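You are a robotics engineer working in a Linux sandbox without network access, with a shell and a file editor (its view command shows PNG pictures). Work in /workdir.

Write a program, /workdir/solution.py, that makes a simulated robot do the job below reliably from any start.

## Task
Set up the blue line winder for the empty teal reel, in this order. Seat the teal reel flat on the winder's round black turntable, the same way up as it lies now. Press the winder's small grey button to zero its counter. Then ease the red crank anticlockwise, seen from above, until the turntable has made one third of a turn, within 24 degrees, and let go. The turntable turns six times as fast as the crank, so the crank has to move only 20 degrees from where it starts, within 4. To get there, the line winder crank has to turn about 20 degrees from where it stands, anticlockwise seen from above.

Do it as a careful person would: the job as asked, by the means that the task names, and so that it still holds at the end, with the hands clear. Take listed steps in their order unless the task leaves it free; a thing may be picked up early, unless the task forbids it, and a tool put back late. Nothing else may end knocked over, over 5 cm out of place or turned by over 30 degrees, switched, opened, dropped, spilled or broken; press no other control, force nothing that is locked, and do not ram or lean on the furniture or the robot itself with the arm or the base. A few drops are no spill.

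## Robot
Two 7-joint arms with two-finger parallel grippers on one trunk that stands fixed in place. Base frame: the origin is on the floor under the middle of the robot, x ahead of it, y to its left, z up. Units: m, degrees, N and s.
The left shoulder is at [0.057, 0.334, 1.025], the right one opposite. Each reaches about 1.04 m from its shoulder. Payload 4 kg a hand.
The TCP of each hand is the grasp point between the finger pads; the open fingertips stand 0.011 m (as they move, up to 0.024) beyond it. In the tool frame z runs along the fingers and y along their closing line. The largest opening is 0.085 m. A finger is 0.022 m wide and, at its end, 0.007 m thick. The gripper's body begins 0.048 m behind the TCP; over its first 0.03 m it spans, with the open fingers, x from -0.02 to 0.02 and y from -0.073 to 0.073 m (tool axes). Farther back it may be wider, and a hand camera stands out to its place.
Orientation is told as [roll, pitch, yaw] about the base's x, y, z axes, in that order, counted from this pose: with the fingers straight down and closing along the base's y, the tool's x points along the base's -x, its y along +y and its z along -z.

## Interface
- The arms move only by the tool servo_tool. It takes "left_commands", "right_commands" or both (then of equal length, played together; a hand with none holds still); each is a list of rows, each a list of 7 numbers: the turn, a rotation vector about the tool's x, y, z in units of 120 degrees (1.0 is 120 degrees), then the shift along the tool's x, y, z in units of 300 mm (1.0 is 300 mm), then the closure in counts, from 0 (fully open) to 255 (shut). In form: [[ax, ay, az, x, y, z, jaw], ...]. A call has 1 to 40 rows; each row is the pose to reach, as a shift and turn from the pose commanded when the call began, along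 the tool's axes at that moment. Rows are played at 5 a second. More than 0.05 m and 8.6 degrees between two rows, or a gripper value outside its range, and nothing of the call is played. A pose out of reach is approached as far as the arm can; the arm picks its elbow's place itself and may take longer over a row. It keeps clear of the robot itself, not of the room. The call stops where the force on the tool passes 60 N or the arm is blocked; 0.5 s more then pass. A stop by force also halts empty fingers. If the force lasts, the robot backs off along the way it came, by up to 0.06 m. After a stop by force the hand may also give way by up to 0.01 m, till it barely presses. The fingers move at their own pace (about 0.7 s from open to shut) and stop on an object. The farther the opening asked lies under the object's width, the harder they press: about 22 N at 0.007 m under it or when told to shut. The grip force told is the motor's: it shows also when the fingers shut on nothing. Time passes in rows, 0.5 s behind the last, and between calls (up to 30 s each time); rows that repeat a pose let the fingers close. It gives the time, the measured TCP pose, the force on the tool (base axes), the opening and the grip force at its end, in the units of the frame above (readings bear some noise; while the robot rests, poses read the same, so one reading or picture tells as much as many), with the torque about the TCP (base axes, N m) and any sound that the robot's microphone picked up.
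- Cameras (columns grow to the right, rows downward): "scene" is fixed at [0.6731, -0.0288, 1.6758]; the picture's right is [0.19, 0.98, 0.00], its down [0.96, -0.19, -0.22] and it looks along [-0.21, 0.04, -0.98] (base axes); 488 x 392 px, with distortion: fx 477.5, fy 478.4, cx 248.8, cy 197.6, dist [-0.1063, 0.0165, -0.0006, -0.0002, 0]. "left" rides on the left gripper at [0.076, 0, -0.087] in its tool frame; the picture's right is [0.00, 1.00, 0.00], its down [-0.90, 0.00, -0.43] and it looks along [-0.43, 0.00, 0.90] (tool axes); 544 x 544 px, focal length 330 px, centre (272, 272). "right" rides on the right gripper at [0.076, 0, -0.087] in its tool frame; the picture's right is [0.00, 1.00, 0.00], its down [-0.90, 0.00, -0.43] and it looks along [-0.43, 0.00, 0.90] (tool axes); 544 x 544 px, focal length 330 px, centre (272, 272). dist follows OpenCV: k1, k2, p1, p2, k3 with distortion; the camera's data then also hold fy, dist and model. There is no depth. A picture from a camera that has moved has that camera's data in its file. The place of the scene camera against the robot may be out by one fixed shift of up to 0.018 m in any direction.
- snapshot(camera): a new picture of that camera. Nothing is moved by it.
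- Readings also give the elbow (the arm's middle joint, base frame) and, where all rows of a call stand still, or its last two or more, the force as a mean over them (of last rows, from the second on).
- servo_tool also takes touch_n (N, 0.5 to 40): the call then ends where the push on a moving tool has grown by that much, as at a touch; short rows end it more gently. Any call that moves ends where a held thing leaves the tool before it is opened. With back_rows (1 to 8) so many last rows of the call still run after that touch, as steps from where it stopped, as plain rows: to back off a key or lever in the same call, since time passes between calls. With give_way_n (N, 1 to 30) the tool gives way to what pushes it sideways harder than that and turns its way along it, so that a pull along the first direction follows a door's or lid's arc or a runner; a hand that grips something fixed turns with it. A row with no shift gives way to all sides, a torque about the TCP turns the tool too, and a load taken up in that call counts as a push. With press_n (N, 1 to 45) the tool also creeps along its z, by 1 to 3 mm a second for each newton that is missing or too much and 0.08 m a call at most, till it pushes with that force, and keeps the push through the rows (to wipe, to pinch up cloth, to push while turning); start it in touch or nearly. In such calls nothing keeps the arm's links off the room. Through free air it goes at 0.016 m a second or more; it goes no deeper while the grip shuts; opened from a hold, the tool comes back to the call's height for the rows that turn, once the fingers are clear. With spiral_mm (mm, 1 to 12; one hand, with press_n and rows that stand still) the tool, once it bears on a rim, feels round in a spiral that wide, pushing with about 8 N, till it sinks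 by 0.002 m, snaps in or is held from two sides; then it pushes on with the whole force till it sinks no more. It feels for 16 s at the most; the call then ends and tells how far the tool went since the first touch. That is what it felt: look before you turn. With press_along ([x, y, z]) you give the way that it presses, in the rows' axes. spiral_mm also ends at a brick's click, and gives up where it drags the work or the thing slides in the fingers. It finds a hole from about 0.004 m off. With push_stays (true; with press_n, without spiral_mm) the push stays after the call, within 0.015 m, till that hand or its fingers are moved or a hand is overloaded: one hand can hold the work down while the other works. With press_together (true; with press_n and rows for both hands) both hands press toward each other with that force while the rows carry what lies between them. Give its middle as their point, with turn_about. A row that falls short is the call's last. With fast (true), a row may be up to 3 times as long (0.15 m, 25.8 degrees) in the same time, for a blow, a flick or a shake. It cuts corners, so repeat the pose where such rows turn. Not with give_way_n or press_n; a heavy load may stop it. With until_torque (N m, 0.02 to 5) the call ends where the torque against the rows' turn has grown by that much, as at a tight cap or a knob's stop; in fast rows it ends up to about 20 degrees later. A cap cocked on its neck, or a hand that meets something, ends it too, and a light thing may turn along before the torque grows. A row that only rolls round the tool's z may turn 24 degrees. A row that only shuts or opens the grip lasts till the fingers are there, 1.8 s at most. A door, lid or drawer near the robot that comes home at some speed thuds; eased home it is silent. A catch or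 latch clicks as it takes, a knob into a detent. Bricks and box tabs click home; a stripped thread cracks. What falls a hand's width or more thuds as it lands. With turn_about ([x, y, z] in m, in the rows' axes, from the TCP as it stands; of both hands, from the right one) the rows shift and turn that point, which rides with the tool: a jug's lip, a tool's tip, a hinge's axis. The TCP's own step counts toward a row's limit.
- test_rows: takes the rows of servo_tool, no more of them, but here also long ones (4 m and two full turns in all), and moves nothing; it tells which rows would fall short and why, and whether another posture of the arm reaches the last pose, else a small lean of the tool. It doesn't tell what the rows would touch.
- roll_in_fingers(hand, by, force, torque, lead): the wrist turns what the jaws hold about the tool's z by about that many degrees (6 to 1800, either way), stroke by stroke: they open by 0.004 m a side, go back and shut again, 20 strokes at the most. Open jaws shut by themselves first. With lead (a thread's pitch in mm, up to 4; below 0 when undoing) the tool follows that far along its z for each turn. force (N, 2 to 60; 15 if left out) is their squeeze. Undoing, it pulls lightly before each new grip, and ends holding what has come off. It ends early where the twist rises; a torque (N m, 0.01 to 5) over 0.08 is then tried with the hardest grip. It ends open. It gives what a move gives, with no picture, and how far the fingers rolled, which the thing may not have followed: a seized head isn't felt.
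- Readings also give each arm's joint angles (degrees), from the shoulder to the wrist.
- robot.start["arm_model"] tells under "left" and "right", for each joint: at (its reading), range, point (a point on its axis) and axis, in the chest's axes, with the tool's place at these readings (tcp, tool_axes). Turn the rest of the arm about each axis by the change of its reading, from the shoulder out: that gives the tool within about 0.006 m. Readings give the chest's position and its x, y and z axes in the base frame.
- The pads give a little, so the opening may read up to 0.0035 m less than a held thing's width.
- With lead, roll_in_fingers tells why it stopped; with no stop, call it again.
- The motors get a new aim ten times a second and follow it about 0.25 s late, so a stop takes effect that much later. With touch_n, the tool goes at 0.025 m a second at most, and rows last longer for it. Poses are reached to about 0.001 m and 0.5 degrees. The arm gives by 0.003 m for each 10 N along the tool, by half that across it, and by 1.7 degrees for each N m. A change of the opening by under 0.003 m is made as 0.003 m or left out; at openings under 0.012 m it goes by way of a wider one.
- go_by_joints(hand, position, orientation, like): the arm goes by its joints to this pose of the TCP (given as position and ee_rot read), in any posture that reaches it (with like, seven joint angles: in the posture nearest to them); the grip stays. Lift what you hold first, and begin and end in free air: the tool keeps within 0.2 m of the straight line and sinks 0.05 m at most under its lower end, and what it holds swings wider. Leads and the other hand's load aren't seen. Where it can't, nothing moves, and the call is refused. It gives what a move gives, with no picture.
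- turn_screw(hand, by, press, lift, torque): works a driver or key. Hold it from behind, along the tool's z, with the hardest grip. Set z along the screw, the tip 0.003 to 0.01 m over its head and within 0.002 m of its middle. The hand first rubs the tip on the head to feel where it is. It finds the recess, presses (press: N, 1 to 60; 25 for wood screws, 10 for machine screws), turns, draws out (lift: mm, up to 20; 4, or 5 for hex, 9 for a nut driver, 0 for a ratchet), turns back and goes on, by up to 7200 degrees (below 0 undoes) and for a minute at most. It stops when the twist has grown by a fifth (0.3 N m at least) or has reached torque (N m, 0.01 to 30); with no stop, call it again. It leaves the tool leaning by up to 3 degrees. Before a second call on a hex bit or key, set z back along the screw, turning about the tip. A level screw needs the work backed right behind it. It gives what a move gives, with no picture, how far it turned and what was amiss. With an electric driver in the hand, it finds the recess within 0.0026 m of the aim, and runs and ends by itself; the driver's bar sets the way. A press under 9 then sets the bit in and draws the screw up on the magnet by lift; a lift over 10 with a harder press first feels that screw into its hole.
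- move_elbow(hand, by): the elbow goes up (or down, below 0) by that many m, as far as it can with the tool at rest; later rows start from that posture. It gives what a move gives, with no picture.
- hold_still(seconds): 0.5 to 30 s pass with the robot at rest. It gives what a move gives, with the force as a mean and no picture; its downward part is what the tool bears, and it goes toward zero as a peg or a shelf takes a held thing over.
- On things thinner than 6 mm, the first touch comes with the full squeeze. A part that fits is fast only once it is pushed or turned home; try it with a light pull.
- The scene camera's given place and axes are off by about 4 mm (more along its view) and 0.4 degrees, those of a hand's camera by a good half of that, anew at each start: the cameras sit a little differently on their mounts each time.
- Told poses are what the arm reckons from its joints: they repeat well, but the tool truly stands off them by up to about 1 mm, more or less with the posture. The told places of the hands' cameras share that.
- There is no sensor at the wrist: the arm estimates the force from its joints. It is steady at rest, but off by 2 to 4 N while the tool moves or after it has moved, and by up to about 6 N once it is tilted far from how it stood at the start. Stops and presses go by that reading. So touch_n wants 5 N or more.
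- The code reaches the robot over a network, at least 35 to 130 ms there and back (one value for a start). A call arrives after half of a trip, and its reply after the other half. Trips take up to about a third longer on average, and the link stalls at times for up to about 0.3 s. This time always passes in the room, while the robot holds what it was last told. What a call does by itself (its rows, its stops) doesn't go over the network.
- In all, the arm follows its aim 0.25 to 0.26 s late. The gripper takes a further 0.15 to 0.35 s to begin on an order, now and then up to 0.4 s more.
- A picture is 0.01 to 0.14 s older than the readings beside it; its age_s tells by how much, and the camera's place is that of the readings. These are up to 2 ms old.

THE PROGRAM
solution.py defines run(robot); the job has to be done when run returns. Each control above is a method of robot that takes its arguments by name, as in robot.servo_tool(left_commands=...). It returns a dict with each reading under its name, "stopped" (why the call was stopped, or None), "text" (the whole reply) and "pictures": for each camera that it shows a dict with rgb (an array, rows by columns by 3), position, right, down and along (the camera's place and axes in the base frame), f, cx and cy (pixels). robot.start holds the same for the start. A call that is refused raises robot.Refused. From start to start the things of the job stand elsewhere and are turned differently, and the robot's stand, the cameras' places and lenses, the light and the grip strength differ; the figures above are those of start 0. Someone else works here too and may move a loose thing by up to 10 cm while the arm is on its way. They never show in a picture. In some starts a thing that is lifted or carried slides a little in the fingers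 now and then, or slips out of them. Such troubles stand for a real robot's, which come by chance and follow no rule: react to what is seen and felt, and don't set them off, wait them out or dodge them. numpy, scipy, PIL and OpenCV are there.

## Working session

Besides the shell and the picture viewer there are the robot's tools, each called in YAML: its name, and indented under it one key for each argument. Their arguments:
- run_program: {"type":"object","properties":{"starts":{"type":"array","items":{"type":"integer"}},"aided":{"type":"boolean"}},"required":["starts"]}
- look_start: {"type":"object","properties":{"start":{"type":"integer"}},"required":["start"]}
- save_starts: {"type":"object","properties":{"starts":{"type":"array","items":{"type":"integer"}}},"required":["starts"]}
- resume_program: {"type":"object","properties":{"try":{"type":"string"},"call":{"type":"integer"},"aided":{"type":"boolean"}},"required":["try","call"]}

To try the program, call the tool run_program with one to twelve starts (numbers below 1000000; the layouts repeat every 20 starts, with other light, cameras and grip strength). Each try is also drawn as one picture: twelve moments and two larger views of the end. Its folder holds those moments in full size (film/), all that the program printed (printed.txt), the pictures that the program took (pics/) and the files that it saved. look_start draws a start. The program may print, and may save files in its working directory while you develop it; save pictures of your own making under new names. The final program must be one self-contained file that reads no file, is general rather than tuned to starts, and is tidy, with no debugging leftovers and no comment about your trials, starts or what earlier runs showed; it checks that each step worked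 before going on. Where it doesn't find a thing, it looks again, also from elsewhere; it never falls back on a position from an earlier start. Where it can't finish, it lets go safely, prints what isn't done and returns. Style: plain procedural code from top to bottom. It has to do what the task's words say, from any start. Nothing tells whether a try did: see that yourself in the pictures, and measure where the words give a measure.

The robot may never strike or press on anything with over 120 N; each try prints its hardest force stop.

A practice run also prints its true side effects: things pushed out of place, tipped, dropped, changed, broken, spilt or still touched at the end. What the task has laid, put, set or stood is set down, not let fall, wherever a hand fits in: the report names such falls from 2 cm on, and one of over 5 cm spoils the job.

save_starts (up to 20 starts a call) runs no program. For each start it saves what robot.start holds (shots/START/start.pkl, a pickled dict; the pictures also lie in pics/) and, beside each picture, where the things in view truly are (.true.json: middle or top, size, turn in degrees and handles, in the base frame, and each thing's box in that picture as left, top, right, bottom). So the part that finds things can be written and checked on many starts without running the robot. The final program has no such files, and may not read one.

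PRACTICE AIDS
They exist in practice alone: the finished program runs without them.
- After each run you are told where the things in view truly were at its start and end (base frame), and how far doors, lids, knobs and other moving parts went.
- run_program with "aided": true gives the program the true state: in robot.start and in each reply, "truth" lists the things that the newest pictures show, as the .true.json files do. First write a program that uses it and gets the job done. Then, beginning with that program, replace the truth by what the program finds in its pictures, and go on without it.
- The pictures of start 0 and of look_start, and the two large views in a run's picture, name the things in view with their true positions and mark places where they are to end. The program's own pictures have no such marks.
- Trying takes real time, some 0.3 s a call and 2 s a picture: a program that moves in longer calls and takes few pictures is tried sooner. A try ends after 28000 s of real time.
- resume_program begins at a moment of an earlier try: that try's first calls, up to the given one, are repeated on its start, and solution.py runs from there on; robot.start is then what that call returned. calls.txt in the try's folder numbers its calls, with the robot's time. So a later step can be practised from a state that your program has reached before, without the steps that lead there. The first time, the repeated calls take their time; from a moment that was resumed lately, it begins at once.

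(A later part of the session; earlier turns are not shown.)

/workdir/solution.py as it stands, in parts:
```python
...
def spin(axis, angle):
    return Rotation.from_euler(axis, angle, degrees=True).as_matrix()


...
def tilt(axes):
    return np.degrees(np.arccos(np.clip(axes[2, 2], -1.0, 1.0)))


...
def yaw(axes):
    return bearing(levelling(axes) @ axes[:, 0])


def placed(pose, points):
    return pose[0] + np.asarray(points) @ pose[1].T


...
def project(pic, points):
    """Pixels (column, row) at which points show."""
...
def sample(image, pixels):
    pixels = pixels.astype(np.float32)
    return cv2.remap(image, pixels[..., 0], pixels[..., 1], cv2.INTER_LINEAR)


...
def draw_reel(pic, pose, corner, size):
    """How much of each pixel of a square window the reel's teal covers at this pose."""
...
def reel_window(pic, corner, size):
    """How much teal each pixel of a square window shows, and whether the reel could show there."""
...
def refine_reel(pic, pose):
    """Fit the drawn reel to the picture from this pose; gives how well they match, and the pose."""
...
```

run_program:
  starts: [7046,8047,9048,10049,11050,12051,13052,14053]
  aided: false

```text
start 7046: the program ran to its end; ended at 144 s after 65 calls; force stops 0; side effects: none; picture: runs/018_start7046/film.png
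truly, at the start (base frame, m): fly reel middle [0.678, 0.02, 0.783], turned -90.0 degrees; winder cradle top [0.82, 0.08, 0.794], turned -90.0 degrees; line winder zero button middle [0.765, -0.08, 0.792], slid to -0.0 (shut 0.0, open 0.003); line winder crank middle [0.809, -0.06, 0.854], turned to 0.0 degrees (shut 0.0, open 360.0); dubbing pick middle [0.644, 0.12, 0.764], turned -95.0 degrees; wax applicator middle [0.44, -0.14, 0.78], turned -90.0 degrees; whip finisher middle [0.653, 0.267, 0.764], turned -86.0 degrees; line wax tin middle [0.55, -0.15, 0.77], turned -90.0 degrees; resin head fly middle [0.724, 0.218, 0.775], turned -90.0 degrees; cork pad middle [0.74, 0.22, 0.766], turned -90.0 degrees; resin head fly middle [0.752, 0.218, 0.775], turned -90.0 degrees; fly reel middle [0.678, -0.11, 0.783], turned -90.0 degrees; bead head hook middle [0.632, 0.415, 0.762], turned -180.0 degrees
truly, at the end (base frame, m): fly reel middle [0.819, 0.081, 0.817], turned 34.0 degrees; winder cradle top [0.82, 0.08, 0.794], turned 33.0 degrees; line winder zero button middle [0.765, -0.08, 0.792], slid to -0.0 (shut 0.0, open 0.003); line winder crank middle [0.811, -0.071, 0.854], turned to 20.5 degrees (shut 0.0, open 360.0); whip finisher middle [0.653, 0.267, 0.764], turned -86.0 degrees; bead head hook middle [0.632, 0.415, 0.762], turned -180.0 degrees; ultraviolet torch switch middle [0.745, 0.368, 0.792], turned to -18.0 degrees (shut -18.0, open 18.0); bead head hook middle [0.632, 0.475, 0.762], turned -180.0 degrees; line wax tin middle [0.55, -0.15, 0.77], turned -90.0 degrees; wax applicator middle [0.44, -0.14, 0.78], turned -90.0 degrees; ultraviolet torch middle [0.745, 0.37, 0.773], turned -15.0 degrees; resin head fly middle [0.724, 0.218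, 0.775], turned -90.0 degrees; dubbing pick middle [0.644, 0.12, 0.764], turned -95.0 degrees; bead head hook middle [0.632, 0.535, 0.762], turned -180.0 degrees; resin head fly middle [0.752, 0.218, 0.775], turned -90.0 degrees; cork pad middle [0.74, 0.22, 0.766], turned -90.0 degrees
truly, parts that move: line winder zero button slides from 0 (shut) to 3 (open) mm: -0 at the start, -0 to 3 on the way, -0 at the end; line winder crank turns from 0 (shut) to 360 (open) degrees: 0 at the start, 0 to 20.5 on the way, 20.5 at the end; ultraviolet torch switch turns from -18 (shut) to 18 (open) degrees: -18 at the start, -18 to -18 on the way, -18 at the end; line winder supply spool turns from 0 (shut) to 360 (open) degrees: 0 at the start, 0 to 164.4 on the way, 164.4 at the end; line winder cradle turns from 0 (shut) to 360 (open) degrees: 0 at the start, 0 to 123.3 on the way, 123.3 at the end

start 8047: the program ran to its end; ended at 118 s after 59 calls; force stops 0; side effects: none; picture: runs/018_start8047/film.png
truly, at the start (base frame, m): fly reel middle [0.628, 0.02, 0.783], turned -90.0 degrees; winder cradle top [0.77, 0.08, 0.794], turned -90.0 degrees; line winder zero button middle [0.715, -0.08, 0.792], slid to -0.0 (shut 0.0, open 0.003); line winder crank middle [0.759, -0.06, 0.854], turned to 0.0 degrees (shut 0.0, open 360.0); dubbing pick middle [0.594, 0.12, 0.764], turned -95.0 degrees; wax applicator middle [0.39, -0.14, 0.78], turned -90.0 degrees; whip finisher middle [0.602, 0.267, 0.764], turned -86.0 degrees; resin head fly middle [0.673, 0.218, 0.775], turned -90.0 degrees; line wax tin middle [0.5, -0.15, 0.77], turned -90.0 degrees; cork pad middle [0.69, 0.22, 0.766], turned -90.0 degrees; resin head fly middle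 [0.701, 0.218, 0.775], turned -90.0 degrees; fly reel middle [0.628, -0.11, 0.783], turned -90.0 degrees; line winder cradle middle [0.77, 0.08, 0.794], turned to 0.0 degrees (shut 0.0, open 360.0); bead head hook middle [0.582, 0.415, 0.762], turned -180.0 degrees
truly, at the end (base frame, m): fly reel middle [0.769, 0.083, 0.817], turned 28.0 degrees; winder cradle top [0.77, 0.08, 0.794], turned 29.0 degrees; line winder zero button middle [0.715, -0.08, 0.792], slid to -0.0 (shut 0.0, open 0.003); line winder crank middle [0.761, -0.071, 0.854], turned to 19.8 degrees (shut 0.0, open 360.0); whip finisher middle [0.602, 0.267, 0.764], turned -86.0 degrees; ultraviolet torch middle [0.695, 0.37, 0.773], turned -15.0 degrees; resin head fly middle [0.673, 0.218, 0.775], turned -90.0 degrees; line wax tin middle [0.5, -0.15, 0.77], turned -90.0 degrees; resin head fly middle [0.701, 0.218, 0.775], turned -90.0 degrees; cork pad middle [0.69, 0.22, 0.766], turned -90.0 degrees; dubbing pick middle [0.594, 0.12, 0.764], turned -95.0 degrees; wax applicator middle [0.39, -0.14, 0.78], turned -90.0 degrees; fly reel middle [0.628, -0.11, 0.783], turned -90.0 degrees
truly, parts that move: line winder zero button slides from 0 (shut) to 3 (open) mm: -0 at the start, -0 to 3 on the way, -0 at the end; line winder crank turns from 0 (shut) to 360 (open) degrees: 0 at the start, 0 to 19.8 on the way, 19.8 at the end; line winder cradle turns from 0 (shut) to 360 (open) degrees: 0 at the start, 0 to 118.6 on the way, 118.6 at the end; drying wheel clip disc turns from 0 (shut) to 360 (open) degrees: -0 at the start, -0 to -0 on the way, -0 at the end; ultraviolet torch switch turns from -18 (shut) to 18 (open) degrees: -18 at the start, -18 to -18 on the way, -18 at the end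; rotary vise crank turns from 0 (shut) to 360 (open) degrees: 0 at the start, 0 to 0 on the way, 0 at the end; line winder supply spool turns from 0 (shut) to 360 (open) degrees: 0 at the start, 0 to 158.1 on the way, 158.1 at the end

start 9048: the program ran to its end; ended at 116 s after 59 calls; force stops 0; side effects: none; picture: runs/018_start9048/film.png
truly, at the start (base frame, m): fly reel middle [0.628, 0.07, 0.783], turned -90.0 degrees; winder cradle top [0.77, 0.13, 0.794], turned -90.0 degrees; line winder zero button middle [0.715, -0.03, 0.792], slid to -0.0 (shut 0.0, open 0.003); line winder crank middle [0.759, -0.01, 0.854], turned to 0.0 degrees (shut 0.0, open 360.0); dubbing pick middle [0.594, 0.17, 0.764], turned -95.0 degrees; wax applicator middle [0.39, -0.09, 0.78], turned -90.0 degrees; line wax tin middle [0.5, -0.1, 0.77], turned -90.0 degrees; resin head fly middle [0.673, 0.268, 0.775], turned -90.0 degrees; whip finisher middle [0.602, 0.317, 0.764], turned -86.0 degrees; resin head fly middle [0.701, 0.268, 0.775], turned -90.0 degrees; cork pad middle [0.69, 0.27, 0.766], turned -90.0 degrees; line winder cradle middle [0.77, 0.13, 0.794], turned to 0.0 degrees (shut 0.0, open 360.0); fly reel middle [0.628, -0.06, 0.783], turned -90.0 degrees; line winder supply spool middle [0.83, 0.08, 0.854], turned to 0.0 degrees (shut 0.0, open 360.0); ultraviolet torch switch middle [0.694, 0.418, 0.792], turned to -18.0 degrees (shut -18.0, open 18.0); bead head hook middle [0.582, 0.465, 0.762], turned -180.0 degrees
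truly, at the end (base frame, m): fly reel middle [0.769, 0.132, 0.817], turned 30.0 degrees; winder cradle top [0.77, 0.13, 0.794], turned 30.0 degrees; line winder zero button middle [0.715, -0.03, 0.792], slid to -0.0 (shut 0.0, open 0.003); line winder crank middle [0.761, -0.021, 0.854], turned to 20.0 degrees (shut 0.0, open 360.0); whip finisher middle [0.602, 0.317, 0.764], turned -86.0 degrees; ultraviolet torch switch middle [0.694, 0.418, 0.792], turned to -18.0 degrees (shut -18.0, open 18.0); resin head fly middle [0.673, 0.268, 0.775], turned -90.0 degrees; bead head hook middle [0.582, 0.465, 0.762], turned -180.0 degrees; dubbing pick middle [0.594, 0.17, 0.764], turned -95.0 degrees; resin head fly middle [0.701, 0.268, 0.775], turned -90.0 degrees; cork pad middle [0.69, 0.27, 0.766], turned -90.0 degrees; ultraviolet torch middle [0.695, 0.42, 0.773], turned -15.0 degrees; line wax tin middle [0.5, -0.1, 0.77], turned -90.0 degrees; drying wheel clip disc middle [0.894, 0.46, 0.895], turned to -0.0 degrees (shut 0.0, open 360.0); bead head hook middle [0.582, 0.585, 0.762], turned -180.0 degrees; wax applicator middle [0.39, -0.09, 0.78], turned -90.0 degrees
truly, parts that move: line winder zero button slides from 0 (shut) to 3 (open) mm: -0 at the start, -0 to 3 on the way, -0 at the end; line winder crank turns from 0 (shut) to 360 (open) degrees: 0 at the start, 0 to 20 on the way, 20 at the end; line winder cradle turns from 0 (shut) to 360 (open) degrees: 0 at the start, -0.3 to 119.7 on the way, 119.7 at the end; line winder supply spool turns from 0 (shut) to 360 (open) degrees: 0 at the start, -0.4 to 159.6 on the way, 159.6 at the end; ultraviolet torch switch turns from -18 (shut) to 18 (open) degrees: -18 at the start, -18 to -18 on the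 way, -18 at the end; drying wheel clip disc turns from 0 (shut) to 360 (open) degrees: -0 at the start, -0 to -0 on the way, -0 at the end

start 10049: the program ran to its end; ended at 116 s after 59 calls; force stops 0; side effects: none; picture: runs/018_start10049/film.png
truly, at the start (base frame, m): fly reel middle [0.678, 0.07, 0.783], turned -90.0 degrees; winder cradle top [0.82, 0.13, 0.794], turned -90.0 degrees; line winder zero button middle [0.765, -0.03, 0.792], slid to -0.0 (shut 0.0, open 0.003); line winder crank middle [0.809, -0.01, 0.854], turned to 0.0 degrees (shut 0.0, open 360.0); wax applicator middle [0.44, -0.09, 0.78], turned -90.0 degrees; line wax tin middle [0.55, -0.1, 0.77], turned -90.0 degrees; fly reel middle [0.678, -0.06, 0.783], turned -90.0 degrees; dubbing pick middle [0.644, 0.17, 0.764], turned -95.0 degrees
truly, at the end (base frame, m): fly reel middle [0.818, 0.133, 0.817], turned 30.0 degrees; winder cradle top [0.82, 0.13, 0.794], turned 30.0 degrees; line winder zero button middle [0.765, -0.03, 0.792], slid to -0.0 (shut 0.0, open 0.003); line winder crank middle [0.811, -0.021, 0.854], turned to 20.0 degrees (shut 0.0, open 360.0); whip finisher middle [0.653, 0.317, 0.764], turned -86.0 degrees; resin head fly middle [0.724, 0.268, 0.775], turned -90.0 degrees; dubbing pick middle [0.644, 0.17, 0.764], turned -95.0 degrees; ultraviolet torch switch middle [0.745, 0.418, 0.792], turned to -18.0 degrees (shut -18.0, open 18.0); resin head fly middle [0.752, 0.268, 0.775], turned -90.0 degrees; cork pad middle [0.74, 0.27, 0.766], turned -90.0 degrees; ultraviolet torch middle [0.745, 0.42, 0.773], turned -15.0 degrees; bead head hook middle [0.632, 0.525, 0.762], turned -180.0 degrees; line wax tin middle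 [0.55, -0.1, 0.77], turned -90.0 degrees; wax applicator middle [0.44, -0.09, 0.78], turned -90.0 degrees; bead head hook middle [0.632, 0.585, 0.762], turned -180.0 degrees
truly, parts that move: line winder zero button slides from 0 (shut) to 3 (open) mm: -0 at the start, -0 to 3 on the way, -0 at the end; line winder crank turns from 0 (shut) to 360 (open) degrees: 0 at the start, -0.3 to 20 on the way, 20 at the end; ultraviolet torch switch turns from -18 (shut) to 18 (open) degrees: -18 at the start, -18 to -18 on the way, -18 at the end; line winder supply spool turns from 0 (shut) to 360 (open) degrees: 0 at the start, -2.2 to 160.3 on the way, 160.3 at the end; line winder cradle turns from 0 (shut) to 360 (open) degrees: 0 at the start, -1.6 to 120.2 on the way, 120.2 at the end; drying wheel clip disc turns from 0 (shut) to 360 (open) degrees: -0 at the start, -0 to -0 on the way, -0 at the end

start 11050: the program ran to its end; ended at 117 s after 61 calls; force stops 0; side effects: none; picture: runs/018_start11050/film.png
truly, at the start (base frame, m): fly reel middle [0.578, 0.07, 0.783], turned -90.0 degrees; winder cradle top [0.72, 0.13, 0.794], turned -90.0 degrees; line winder zero button middle [0.665, -0.03, 0.792], slid to -0.0 (shut 0.0, open 0.003); line winder crank middle [0.709, -0.01, 0.854], turned to 0.0 degrees (shut 0.0, open 360.0); line wax tin middle [0.45, -0.1, 0.77], turned -90.0 degrees; wax applicator middle [0.34, -0.09, 0.78], turned -90.0 degrees; fly reel middle [0.578, -0.06, 0.783], turned -90.0 degrees; dubbing pick middle [0.544, 0.17, 0.764], turned -95.0 degrees; resin head fly middle [0.623, 0.268, 0.775], turned -90.0 degrees; whip finisher middle [0.552, 0.317, 0.764], turned -86.0 degrees; resin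 head fly middle [0.651, 0.268, 0.775], turned -90.0 degrees; cork pad middle [0.64, 0.27, 0.766], turned -90.0 degrees; line winder cradle middle [0.72, 0.13, 0.794], turned to 0.0 degrees (shut 0.0, open 360.0); line winder supply spool middle [0.78, 0.08, 0.854], turned to 0.0 degrees (shut 0.0, open 360.0); ultraviolet torch switch middle [0.644, 0.418, 0.792], turned to -18.0 degrees (shut -18.0, open 18.0)
truly, at the end (base frame, m): fly reel middle [0.718, 0.133, 0.817], turned 33.0 degrees; winder cradle top [0.72, 0.13, 0.794], turned 32.0 degrees; line winder zero button middle [0.665, -0.03, 0.792], slid to -0.0 (shut 0.0, open 0.003); line winder crank middle [0.711, -0.021, 0.854], turned to 20.3 degrees (shut 0.0, open 360.0); ultraviolet torch switch middle [0.644, 0.418, 0.792], turned to -18.0 degrees (shut -18.0, open 18.0); whip finisher middle [0.552, 0.317, 0.764], turned -86.0 degrees; resin head fly middle [0.623, 0.268, 0.775], turned -90.0 degrees; resin head fly middle [0.651, 0.268, 0.775], turned -90.0 degrees; cork pad middle [0.64, 0.27, 0.766], turned -90.0 degrees; ultraviolet torch middle [0.645, 0.42, 0.773], turned -15.0 degrees; dubbing pick middle [0.544, 0.17, 0.764], turned -95.0 degrees; bead head hook middle [0.532, 0.465, 0.762], turned -180.0 degrees; drying wheel clip disc middle [0.844, 0.46, 0.895], turned to -0.0 degrees (shut 0.0, open 360.0); bead head hook middle [0.532, 0.525, 0.762], turned -180.0 degrees; line winder cradle middle [0.72, 0.13, 0.794], turned to 121.7 degrees (shut 0.0, open 360.0); hook hone middle [0.77, 0.3, 0.768], turned -10.0 degrees
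truly, parts that move: line winder zero button slides from 0 (shut) to 3 (open) mm: -0 at the start, -0 to 3 on the way, -0 at the end; line winder crank turns from 0 (shut) to 360 (open) degrees: 0 at the start, -0.1 to 20.3 on the way, 20.3 at the end; line winder cradle turns from 0 (shut) to 360 (open) degrees: 0 at the start, -0.6 to 122.1 on the way, 121.7 at the end; line winder supply spool turns from 0 (shut) to 360 (open) degrees: 0 at the start, -0.8 to 162.8 on the way, 162.3 at the end; ultraviolet torch switch turns from -18 (shut) to 18 (open) degrees: -18 at the start, -18 to -18 on the way, -18 at the end; drying wheel clip disc turns from 0 (shut) to 360 (open) degrees: -0 at the start, -0 to -0 on the way, -0 at the end

start 12051: the program ran to its end; ended at 118 s after 59 calls; force stops 0; side effects: none; picture: runs/018_start12051/film.png
truly, at the start (base frame, m): fly reel middle [0.678, 0.02, 0.783], turned -90.0 degrees; winder cradle top [0.82, 0.08, 0.794], turned -90.0 degrees; line winder zero button middle [0.765, -0.08, 0.792], slid to -0.0 (shut 0.0, open 0.003); line winder crank middle [0.809, -0.06, 0.854], turned to 0.0 degrees (shut 0.0, open 360.0); wax applicator middle [0.44, -0.14, 0.78], turned -90.0 degrees; line wax tin middle [0.55, -0.15, 0.77], turned -90.0 degrees; dubbing pick middle [0.644, 0.12, 0.764], turned -95.0 degrees; whip finisher middle [0.652, 0.267, 0.764], turned -86.0 degrees; fly reel middle [0.678, -0.11, 0.783], turned -90.0 degrees; resin head fly middle [0.723, 0.218, 0.775], turned -90.0 degrees; bead head hook middle [0.632, 0.415, 0.762], turned -180.0 degrees
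truly, at the end (base frame, m): fly reel middle [0.819, 0.083, 0.817], turned 24.0 degrees; winder cradle top [0.82, 0.08, 0.794], turned 25.0 degrees; line winder zero button middle [0.765, -0.08, 0.792], slid to -0.0 (shut 0.0, open 0.003); line winder crank middle [0.81, -0.07, 0.854], turned to 19.1 degrees (shut 0.0, open 360.0); whip finisher middle [0.652, 0.267, 0.764], turned -86.0 degrees; bead head hook middle [0.632, 0.415, 0.762], turned -180.0 degrees; ultraviolet torch switch middle [0.744, 0.368, 0.792], turned to -18.0 degrees (shut -18.0, open 18.0); line wax tin middle [0.55, -0.15, 0.77], turned -90.0 degrees; wax applicator middle [0.44, -0.14, 0.78], turned -90.0 degrees; ultraviolet torch middle [0.745, 0.37, 0.773], turned -15.0 degrees; resin head fly middle [0.723, 0.218, 0.775], turned -90.0 degrees; dubbing pick middle [0.644, 0.12, 0.764], turned -95.0 degrees; bead head hook middle [0.632, 0.535, 0.762], turned -180.0 degrees; resin head fly middle [0.751, 0.218, 0.775], turned -90.0 degrees; cork pad middle [0.74, 0.22, 0.766], turned -90.0 degrees; fly reel middle [0.678, -0.11, 0.783], turned -90.0 degrees
truly, parts that move: line winder zero button slides from 0 (shut) to 3 (open) mm: -0 at the start, -0 to 3 on the way, -0 at the end; line winder crank turns from 0 (shut) to 360 (open) degrees: 0 at the start, -0.3 to 19.3 on the way, 19.1 at the end; ultraviolet torch switch turns from -18 (shut) to 18 (open) degrees: -18 at the start, -18 to -18 on the way, -18 at the end; line winder supply spool turns from 0 (shut) to 360 (open) degrees: 0 at the start, -2.5 to 154.3 on the way, 153 at the end; line winder cradle turns from 0 (shut) to 360 (open) degrees: 0 at the start, -1.9 to 115.7 on the way, 114.8 at the end

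start 13052: the program ran to its end; ended at 122 s after 61 calls; force stops 0; side effects: none; picture: runs/018_start13052/film.png
truly, at the start (base frame, m): fly reel middle [0.628, 0.02, 0.783], turned -90.0 degrees; winder cradle top [0.77, 0.08, 0.794], turned -90.0 degrees; line winder zero button middle [0.715, -0.08, 0.792], slid to -0.0 (shut 0.0, open 0.003); line winder crank middle [0.759, -0.06, 0.854], turned to 0.0 degrees (shut 0.0, open 360.0); wax applicator middle [0.39, -0.14, 0.78], turned -90.0 degrees; line wax tin middle [0.5, -0.15, 0.77], turned -90.0 degrees; dubbing pick middle [0.594, 0.12, 0.764], turned -95.0 degrees; whip finisher middle [0.602, 0.267, 0.764], turned -86.0 degrees; resin head fly middle [0.673, 0.218, 0.775], turned -90.0 degrees; fly reel middle [0.628, -0.11, 0.783], turned -90.0 degrees; resin head fly middle [0.701, 0.218, 0.775], turned -90.0 degrees; cork pad middle [0.69, 0.22, 0.766], turned -90.0 degrees
truly, at the end (base frame, m): fly reel middle [0.768, 0.083, 0.817], turned 28.0 degrees; winder cradle top [0.77, 0.08, 0.794], turned 28.0 degrees; line winder zero button middle [0.715, -0.08, 0.792], slid to -0.0 (shut 0.0, open 0.003); line winder crank middle [0.761, -0.071, 0.854], turned to 19.7 degrees (shut 0.0, open 360.0); whip finisher middle [0.602, 0.267, 0.764], turned -86.0 degrees; ultraviolet torch switch middle [0.694, 0.368, 0.792], turned to -18.0 degrees (shut -18.0, open 18.0); ultraviolet torch middle [0.695, 0.37, 0.773], turned -15.0 degrees; resin head fly middle [0.673, 0.218, 0.775], turned -90.0 degrees; resin head fly middle [0.701, 0.218, 0.775], turned -90.0 degrees; rotary vise cam lever middle [0.74, 0.611, 0.925], turned to 70.0 degrees (shut 0.0, open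 70.0); line wax tin middle [0.5, -0.15, 0.77], turned -90.0 degrees; cork pad middle [0.69, 0.22, 0.766], turned -90.0 degrees; dubbing pick middle [0.594, 0.12, 0.764], turned -95.0 degrees; rotary vise crank middle [0.73, 0.652, 0.947], turned to 0.0 degrees (shut 0.0, open 360.0); wax applicator middle [0.39, -0.14, 0.78], turned -90.0 degrees; fly reel middle [0.628, -0.11, 0.783], turned -90.0 degrees
truly, parts that move: line winder zero button slides from 0 (shut) to 3 (open) mm: -0 at the start, -0 to 3 on the way, -0 at the end; line winder crank turns from 0 (shut) to 360 (open) degrees: 0 at the start, -0.1 to 19.7 on the way, 19.7 at the end; ultraviolet torch switch turns from -18 (shut) to 18 (open) degrees: -18 at the start, -18 to -18 on the way, -18 at the end; rotary vise cam lever turns from 0 (shut) to 70 (open) degrees: 70 at the start, 70 to 70 on the way, 70 at the end; line winder supply spool turns from 0 (shut) to 360 (open) degrees: 0 at the start, -0.6 to 157.4 on the way, 157.3 at the end; line winder cradle turns from 0 (shut) to 360 (open) degrees: 0 at the start, -0.4 to 118 on the way, 118 at the end; rotary vise crank turns from 0 (shut) to 360 (open) degrees: 0 at the start, 0 to 0 on the way, 0 at the end

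start 14053: the program ran to its end; ended at 117 s after 59 calls; force stops 0; side effects: none; picture: runs/018_start14053/film.png
truly, at the start (base frame, m): fly reel middle [0.628, 0.07, 0.783], turned -90.0 degrees; winder cradle top [0.77, 0.13, 0.794], turned -90.0 degrees; line winder zero button middle [0.715, -0.03, 0.792], slid to -0.0 (shut 0.0, open 0.003); line winder crank middle [0.759, -0.01, 0.854], turned to 0.0 degrees (shut 0.0, open 360.0); line wax tin middle [0.5, -0.1, 0.77], turned -90.0 degrees; wax applicator middle [0.39, -0.09, 0.78], turned -90.0 degrees; fly reel middle [0.628, -0.06, 0.783], turned -90.0 degrees; dubbing pick middle [0.594, 0.17, 0.764], turned -95.0 degrees; whip finisher middle [0.602, 0.317, 0.764], turned -86.0 degrees
truly, at the end (base frame, m): fly reel middle [0.769, 0.132, 0.817], turned 24.0 degrees; winder cradle top [0.77, 0.13, 0.794], turned 25.0 degrees; line winder zero button middle [0.715, -0.03, 0.792], slid to -0.0 (shut 0.0, open 0.003); line winder crank middle [0.76, -0.02, 0.854], turned to 19.1 degrees (shut 0.0, open 360.0); whip finisher middle [0.602, 0.317, 0.764], turned -86.0 degrees; ultraviolet torch switch middle [0.694, 0.418, 0.792], turned to -18.0 degrees (shut -18.0, open 18.0); resin head fly middle [0.673, 0.268, 0.775], turned -90.0 degrees; bead head hook middle [0.582, 0.465, 0.762], turned -180.0 degrees; dubbing pick middle [0.594, 0.17, 0.764], turned -95.0 degrees; resin head fly middle [0.701, 0.268, 0.775], turned -90.0 degrees; cork pad middle [0.69, 0.27, 0.766], turned -90.0 degrees; ultraviolet torch middle [0.695, 0.42, 0.773], turned -15.0 degrees; bead head hook middle [0.582, 0.525, 0.762], turned -180.0 degrees; line wax tin middle [0.5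, -0.1, 0.77], turned -90.0 degrees; bead head hook middle [0.582, 0.585, 0.762], turned -180.0 degrees; drying wheel clip disc middle [0.894, 0.46, 0.895], turned to -0.0 degrees (shut 0.0, open 360.0)
truly, parts that move: line winder zero button slides from 0 (shut) to 3 (open) mm: -0 at the start, -0 to 3 on the way, -0 at the end; line winder crank turns from 0 (shut) to 360 (open) degrees: 0 at the start, -0.7 to 19.1 on the way, 19.1 at the end; ultraviolet torch switch turns from -18 (shut) to 18 (open) degrees: -18 at the start, -18 to -18 on the way, -18 at the end; drying wheel clip disc turns from 0 (shut) to 360 (open) degrees: -0 at the start, -0 to -0 on the way, -0 at the end; line winder supply spool turns from 0 (shut) to 360 (open) degrees: 0 at the start, -5.7 to 152.8 on the way, 152.7 at the end; line winder cradle turns from 0 (shut) to 360 (open) degrees: 0 at the start, -4.3 to 114.6 on the way, 114.6 at the end
```

```bash
cd /workdir && for s in 7046 11050 13052; do echo "== $s"; cat runs/018_start$s/printed.txt; cut -c1-150 runs/018_start$s/calls.txt; done; ls runs/018_start7046 runs/018_start7046/pics | head -80
```

```text
== 7046
1 7.9 s go_by_joints
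2 10.1 s servo_tool
3 10.1 s snapshot
4 12.3 s servo_tool
5 21.2 s go_by_joints
6 23.4 s servo_tool
7 23.4 s snapshot
8 25.8 s servo_tool
9 25.8 s snapshot
10 29.8 s servo_tool
11 29.8 s snapshot
12 31.9 s servo_tool
13 32.0 s snapshot
14 33.4 s servo_tool
15 35.4 s servo_tool
16 35.4 s snapshot
17 38.0 s servo_tool
18 38.0 s snapshot
19 40.3 s servo_tool
20 40.3 s snapshot
21 45.2 s servo_tool
22 46.1 s servo_tool
23 47.8 s servo_tool
24 47.9 s snapshot
25 50.2 s servo_tool
26 50.2 s snapshot
27 52.5 s servo_tool
28 52.5 s snapshot
29 56.0 s servo_tool
30 56.0 s snapshot
31 69.0 s servo_tool
32 70.8 s servo_tool
33 72.3 s servo_tool
34 73.9 s servo_tool
35 73.9 s snapshot
36 79.5 s servo_tool
37 79.5 s snapshot
38 87.2 s servo_tool
39 90.4 s servo_tool
40 90.5 s snapshot
41 92.7 s servo_tool
42 100.9 s servo_tool
43 102.0 s servo_tool
44 103.3 s servo_tool
45 105.1 s servo_tool
46 107.0 s servo_tool
47 107.1 s snapshot
48 108.8 s servo_tool
49 110.5 s servo_tool
50 112.3 s servo_tool
51 113.9 s servo_tool
52 114.0 s snapshot
53 115.7 s servo_tool
54 118.0 s servo_tool
55 119.9 s servo_tool
56 124.9 s servo_tool
57 124.9 s snapshot
58 126.8 s servo_tool
59 128.3 s servo_tool
60 129.5 s servo_tool
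61 129.5 s snapshot
62 133.3 s servo_tool
63 136.9 s servo_tool
64 136.9 s snapshot
65 144.1 s servo_tool
== 11050
1 8.3 s go_by_joints
2 10.7 s servo_tool
3 10.8 s snapshot
4 13.2 s servo_tool
5 21.2 s go_by_joints
6 23.6 s servo_tool
7 23.7 s snapshot
8 26.1 s servo_tool
9 26.2 s snapshot
10 29.5 s servo_tool
11 29.6 s snapshot
12 31.7 s servo_tool
13 31.8 s snapshot
14 33.2 s servo_tool
15 35.2 s servo_tool
16 35.3 s snapshot
17 38.0 s servo_tool
18 38.0 s snapshot
19 40.5 s servo_tool
20 40.6 s snapshot
21 45.0 s servo_tool
22 46.0 s servo_tool
23 47.7 s servo_tool
24 47.8 s snapshot
25 50.1 s servo_tool
26 50.2 s snapshot
27 52.5 s servo_tool
28 52.5 s snapshot
29 56.1 s servo_tool
30 56.1 s snapshot
31 57.5 s servo_tool
32 57.6 s snapshot
33 61.2 s servo_tool
34 61.3 s snapshot
35 63.1 s servo_tool
36 64.7 s servo_tool
37 66.3 s servo_tool
38 66.4 s snapshot
39 69.7 s servo_tool
40 72.9 s servo_tool
41 73.0 s snapshot
42 75.2 s servo_tool
43 82.7 s servo_tool
44 83.9 s servo_tool
45 85.3 s servo_tool
46 87.1 s servo_tool
47 89.0 s servo_tool
48 89.1 s snapshot
49 90.8 s servo_tool
50 93.2 s servo_tool
51 95.2 s servo_tool
52 100.4 s servo_tool
53 100.5 s snapshot
54 103.2 s servo_tool
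55 104.8 s servo_tool
56 106.5 s servo_tool
57 106.5 s snapshot
58 110.2 s servo_tool
59 113.2 s servo_tool
60 113.2 s snapshot
61 116.5 s servo_tool
== 13052
1 8.2 s go_by_joints
2 10.6 s servo_tool
3 10.7 s snapshot
4 12.9 s servo_tool
5 21.2 s go_by_joints
6 23.8 s servo_tool
7 23.9 s snapshot
8 26.2 s servo_tool
9 26.3 s snapshot
10 30.0 s servo_tool
11 30.1 s snapshot
12 32.4 s servo_tool
13 32.5 s snapshot
14 34.0 s servo_tool
15 36.1 s servo_tool
16 36.2 s snapshot
17 38.9 s servo_tool
18 39.0 s snapshot
19 41.5 s servo_tool
20 41.6 s snapshot
21 46.4 s servo_tool
22 47.4 s servo_tool
23 49.6 s servo_tool
24 49.8 s snapshot
25 52.1 s servo_tool
26 52.2 s snapshot
27 54.6 s servo_tool
28 54.7 s snapshot
29 58.2 s servo_tool
30 58.4 s snapshot
31 59.8 s servo_tool
32 59.9 s snapshot
33 63.5 s servo_tool
34 63.6 s snapshot
35 65.5 s servo_tool
36 67.2 s servo_tool
37 68.8 s servo_tool
38 68.9 s snapshot
39 72.8 s servo_tool
40 76.0 s servo_tool
41 76.1 s snapshot
42 78.4 s servo_tool
43 86.1 s servo_tool
44 87.3 s servo_tool
45 88.7 s servo_tool
46 90.5 s servo_tool
47 92.6 s servo_tool
48 92.7 s snapshot
49 94.5 s servo_tool
50 96.9 s servo_tool
51 98.9 s servo_tool
52 104.7 s servo_tool
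53 104.8 s snapshot
54 107.5 s servo_tool
55 109.1 s servo_tool
56 110.4 s servo_tool
57 110.5 s snapshot
58 114.1 s servo_tool
59 117.6 s servo_tool
60 117.7 s snapshot
61 121.5 s servo_tool
runs/018_start7046:
calls.txt
film
film.png
pics
printed.txt
solution.py

runs/018_start7046/pics:
000_left.json
000_left.png
000_right.json
000_right.png
000_scene.json
000_scene.png
004_left.json
004_left.png
009_right.json
009_right.png
011_scene.json
011_scene.png
013_left.json
013_left.png
016_left.json
016_left.png
019_left.json
019_left.png
022_left.json
022_left.png
024_left.json
024_left.png
029_left.json
029_left.png
032_left.json
032_left.png
034_left.json
034_left.png
037_left.json
037_left.png
043_left.json
043_left.png
046_left.json
046_left.png
050_right.json
050_right.png
060_right.json
060_right.png
066_right.json
066_right.png
072_right.json
072_right.png
077_right.json
077_right.png
081_left.json
081_left.png
```

View /workdir/runs/018_start7046/film.png

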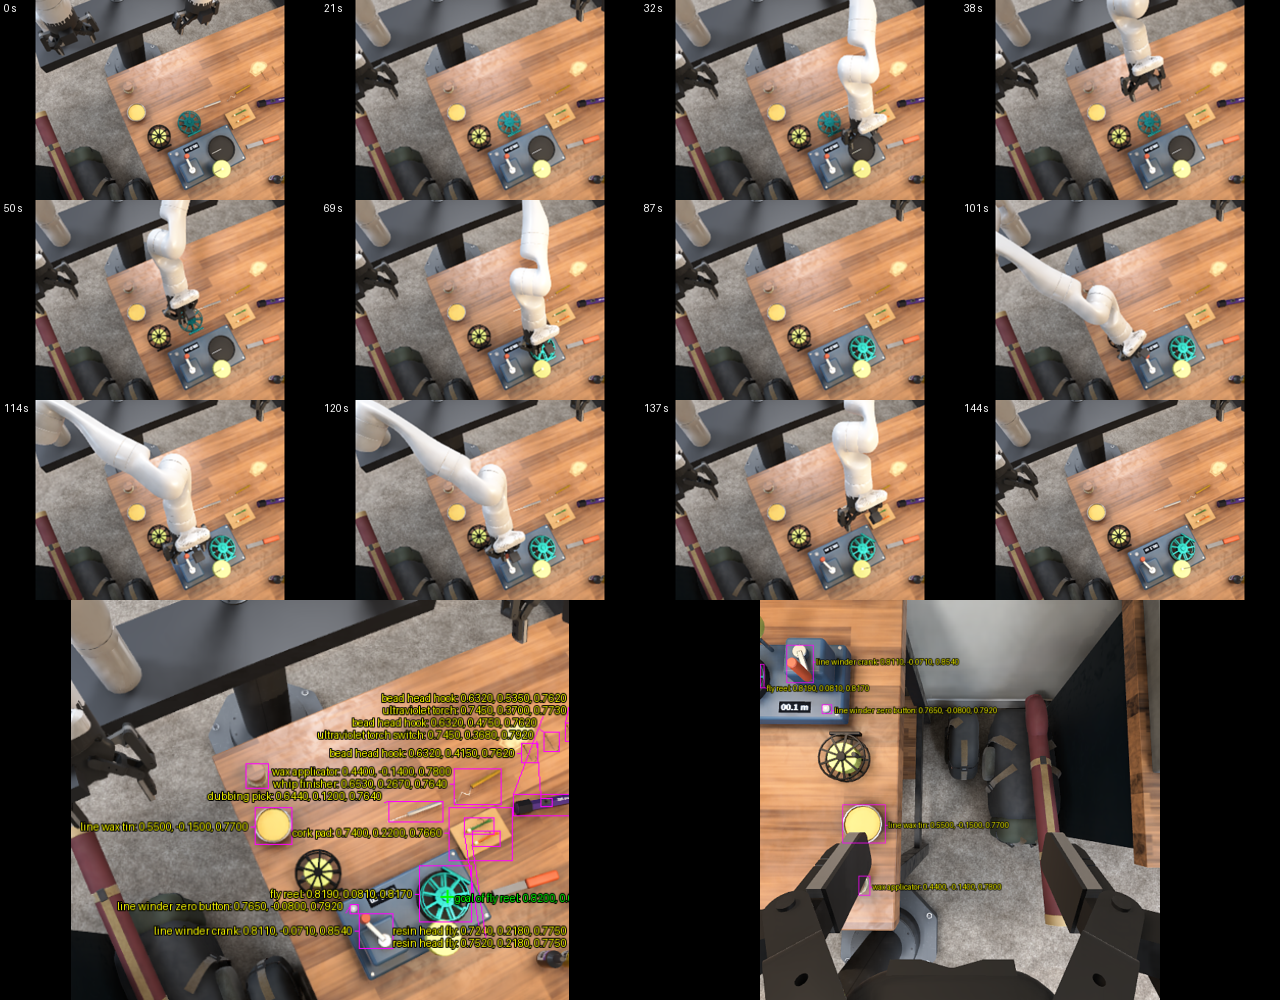

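```bash
cd /workdir && python3 -c "
from PIL import Image
import glob
d='runs/018_start7046/pics/'
n=['032_left','034_left','037_left','043_left','046_left','081_left']
im=Image.new('RGB',(544*3,544*2))
for i,k in enumerate(n):
    im.paste(Image.open(d+k+'.png'),((i%3)*544,(i//3)*544))
im.save('m7046.png')
"; cat runs/018_start7046/pics/037_left.json
```

```text
{"position": [0.832, 0.0495, 0.9776], "right": [0.004, -1.0, 0.0012], "down": [-0.9971, -0.004, -0.0763], "along": [0.0763, -0.0009, -0.9971], "f": 329.9, "cx": 272.0, "cy": 272.0, "age_s": 0.048}
```

View /workdir/m7046.png

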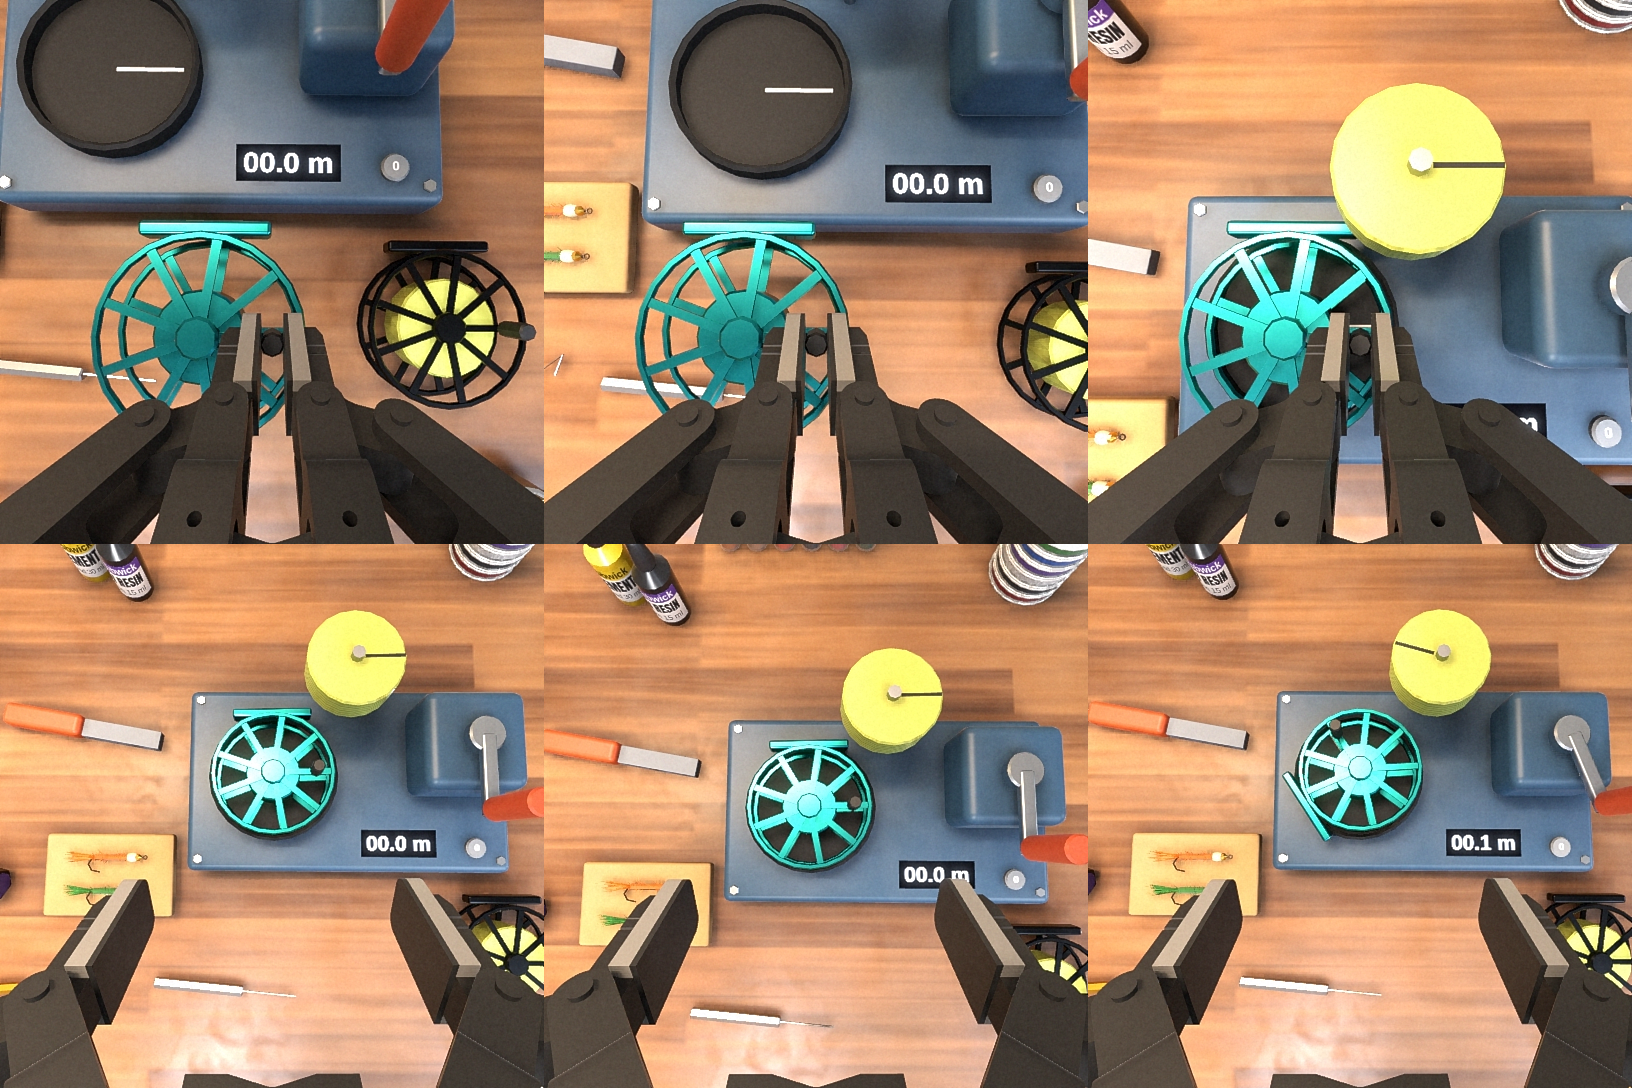

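```bash
cd /workdir && ls *.py *.sh; cat mk.sh fin.sh; cat dev.py | head -80; ls runs; ls shots | wc -l
```

```text
common.py
dev.py
ev.py
exp1.py
exp2.py
fin.sh
fit2.py
fit3.py
fitdims.py
inj.py
lg.py
lib0.py
mk.sh
mm.py
mont.py
ov.py
p1_old.py
p1_vision.py
p2_motion.py
p2_old.py
pl.py
sm.py
solution.py
summ.py
t1.py
t2.py
t3.py
t4.py
t5.py
t6.py
t7.py
t8.py
t9.py
tr.py
#!/bin/bash
cd /workdir
cat p1_vision.py p2_motion.py dev.py > solution.py
python -c "import solution"
#!/bin/bash
cd /workdir
cat p1_vision.py p2_motion.py | grep -v "LOG" > solution.py
python -c "import solution"


# ---- development logging (not part of the final program)
import pickle, sys, traceback
np.set_printoptions(precision=4, suppress=True, linewidth=200)
_run = run
import builtins
_f = open('log.txt', 'w')
def _p(*a): builtins.print(*a, file=_f, flush=True)
def _chain():
    return '/'.join(f.name for f in traceback.extract_stack()[:-2] if f.name in globals() and not f.name.startswith('_') and f.name not in ('run','move','snapshot','servo_tool','look'))
class _Proxy:
    def __init__(s, robot): s.r = robot; s.start = robot.start; s.Refused = robot.Refused; s.n = 0; s.k = 0; s.last = {}; s.prev = None
    def __getattr__(s, name):
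        def _call(**kw):
            r = getattr(s.r, name)(**kw); s.k += 1
            ex = [l[:110] for l in r['text'].split('\n') if not l.startswith(('left_','right_','chest','time_s')) and 'joints allow' not in l and name != 'snapshot']
            h = kw.get('hand') or ('left' if 'left_commands' in kw else 'right' if 'right_commands' in kw else None)
            if name == 'snapshot':
                s.n += 1; c = kw['camera']
                pickle.dump({'pic': r['pictures'][c], 'truth': r.get('truth'), 'who': _chain(), 'cam': c, 'r': s.prev}, open('p%02d.pkl' % s.n, 'wb'))
                _p(f"#{s.k} PIC p{s.n:02d} {c} {_chain()}")
                for t in r.get('truth') or []:
                    if t['name'] in ('fly reel', 'line winder crank', 'line winder cradle'):
                        v = [t['centre'], t.get('yaw'), t.get('tilt'), t.get('now')]; key = (t['name'], str(v))
                        if key not in s.last: _p('        TRUE', t['name'], *[x for x in v if x is not None])
                        s.last[key] = 1
            else:
                s.prev = {k: v for k, v in r.items() if k != 'pictures'}
                _p(f"#{s.k} t={r['time_s']} {_chain()} {h} {r[h+'_position']} {r[h+'_ee_rot']} F{r[h+'_wrist_force']} w{r[h+'_width']} q{np.round(r[h+'_joint angles']).astype(int).tolist()}", *ex)
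            return r
        return _call
def _wrap(name):
    f = globals()[name]
    def _g(*a, **k):
        del LOG[:]
        out = f(*a, **k)
        txt = out
        if name in ('fit_reel', 'spot_winder') and out is not None: txt = f"{out[0]} yaw {yaw(out[1]):.1f} tilt {tilt(out[1]):.1f}"
        if name == 'fit_crank' and out is not None: txt = f"{out[0]} {out[1]} angle {wrap(crank_angle(out)-180):.2f}"
        _p('     ', name, txt, np.round(np.array(LOG, float).ravel(), 2))
        return out
    globals()[name] = _g
_mv = move
def move(*a, **k):
    del LOG[:]
    out = _mv(*a, **k)
    _p('      miss', np.round(LOG[-1], 1), out)
    return out
for _n in ('fit_reel', 'spot_winder', 'fit_crank', 'fit_dish', 'spot_reel', 'slit_column', 'mark_angle'): _wrap(_n)
def run(robot):
    try: _run(_Proxy(robot))
    except Exception: traceback.print_exc(file=sys.stdout)
002_start8
003_start10
004_start10
007_start10
008_start1
009_start1
010_start0
010_start2
010_start3
010_start4
010_start5
010_start6
011_start11
011_start12
011_start13
011_start3
011_start4
011_start5
011_start7
011_start9
012_start14
012_start15
012_start16
012_start17
012_start18
012_start19
012_start20
012_start21
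012_start22
012_start23
013_start30
013_start31
013_start32
014_start32
015_start10
016_start30
016_start31
016_start33
016_start34
016_start36
017_start1040
017_start2041
017_start3042
017_start4043
017_start5044
017_start6045
018_start10049
018_start11050
018_start12051
018_start13052
018_start14053
018_start7046
018_start8047
018_start9048
60
```

```bash
cd /workdir && cp solution.py solution_v1.py && cat > g1.py <<'EOF'
import json, sys, numpy as np, cv2
from PIL import Image
import solution_v1 as S
def load(p, opening):
    d=json.load(open(p+'.json')); d={k:(np.array(v) if isinstance(v,list) else v) for k,v in d.items()}
    d['rgb']=np.array(Image.open(p+'.png').convert('RGB')); d['opening']=opening
    return d
d='runs/018_start7046/pics/'
rows=[]
for k,op,pos,yw in [('034_left',0.009,None,-90),('037_left',0.009,[0.82,0.08,0.806],-90),('043_left',0.085,[0.82,0.08,0.792],-90),('046_left',0.085,[0.82,0.08,0.792],-90),('081_left',0.085,[0.82,0.08,0.792],33)]:
    pic=load(d+k,op)
    if pos is None: pos=[0.687,0.08,0.806]
    m,pose=S.refine_reel(pic,(np.array(pos),S.spin('z',yw)))
    print(k,round(m,3),pose[0].round(4),round(S.yaw(pose[1]),1),round(S.tilt(pose[1]),1))
    pixel=((pose[0]-pic['position'])@pic['along'])/pic['f']; size=int(0.14/pixel)
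    corner=np.round(S.project(pic,S.placed(pose,S.REEL_MIDDLE)))-size//2
    seen,ins=S.reel_window(pic,corner,size); dr=S.draw_reel(pic,pose,corner,size)
    win=corner+np.dstack(np.meshgrid(np.arange(size),np.arange(size)))
    rgb=S.sample(pic['rgb'],win)
    g=lambda a: np.dstack([np.clip(a*210,0,255).astype(np.uint8)]*3)
    rows.append(np.vstack([cv2.resize(x,(320,320)) for x in (rgb,g(seen*ins),g(dr*ins))]))
Image.fromarray(np.hstack(rows)).save('g1.png')
pic=load(d+'043_left',0.085)
print(pic['rgb'][200:250:5,245:300:6])
EOF
python3 g1.py | head -40
```

```text
034_left 0.966 [0.6829 0.0778 0.8136] -89.4 0.2
037_left 0.822 [0.8151 0.0797 0.8132] 149.3 0.6
043_left 0.851 [0.814  0.0792 0.7995] -88.0 1.0
046_left 0.88 [0.8136 0.079  0.7997] -87.8 1.5
081_left 0.877 [0.8163 0.0781 0.7997] 34.1 0.2
[[[ 61  69  55]
  [ 54 203 180]
  [209 255 255]
  [ 59  80  62]
  [ 65  81  65]
  [181 255 255]
  [ 30  92  78]
  [ 61  65  53]
  [ 61  60  50]
  [ 20  69  61]]

 [[ 70  75  63]
  [ 32  89  75]
  [216 255 255]
  [176 246 242]
  [201 254 255]
  [184 255 253]
  [155 255 255]
  [ 29  63  52]
  [ 21  67  56]
  [110 255 255]]

 [[ 71  83  71]
  [ 62  89  70]
  [227 255 255]
  [224 255 255]
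  [209 255 254]
  [197 253 254]
  [165 253 253]
  [156 255 255]
  [135 253 254]
  [ 91 255 254]]

 [[196 232 220]
  [220 255 255]
```

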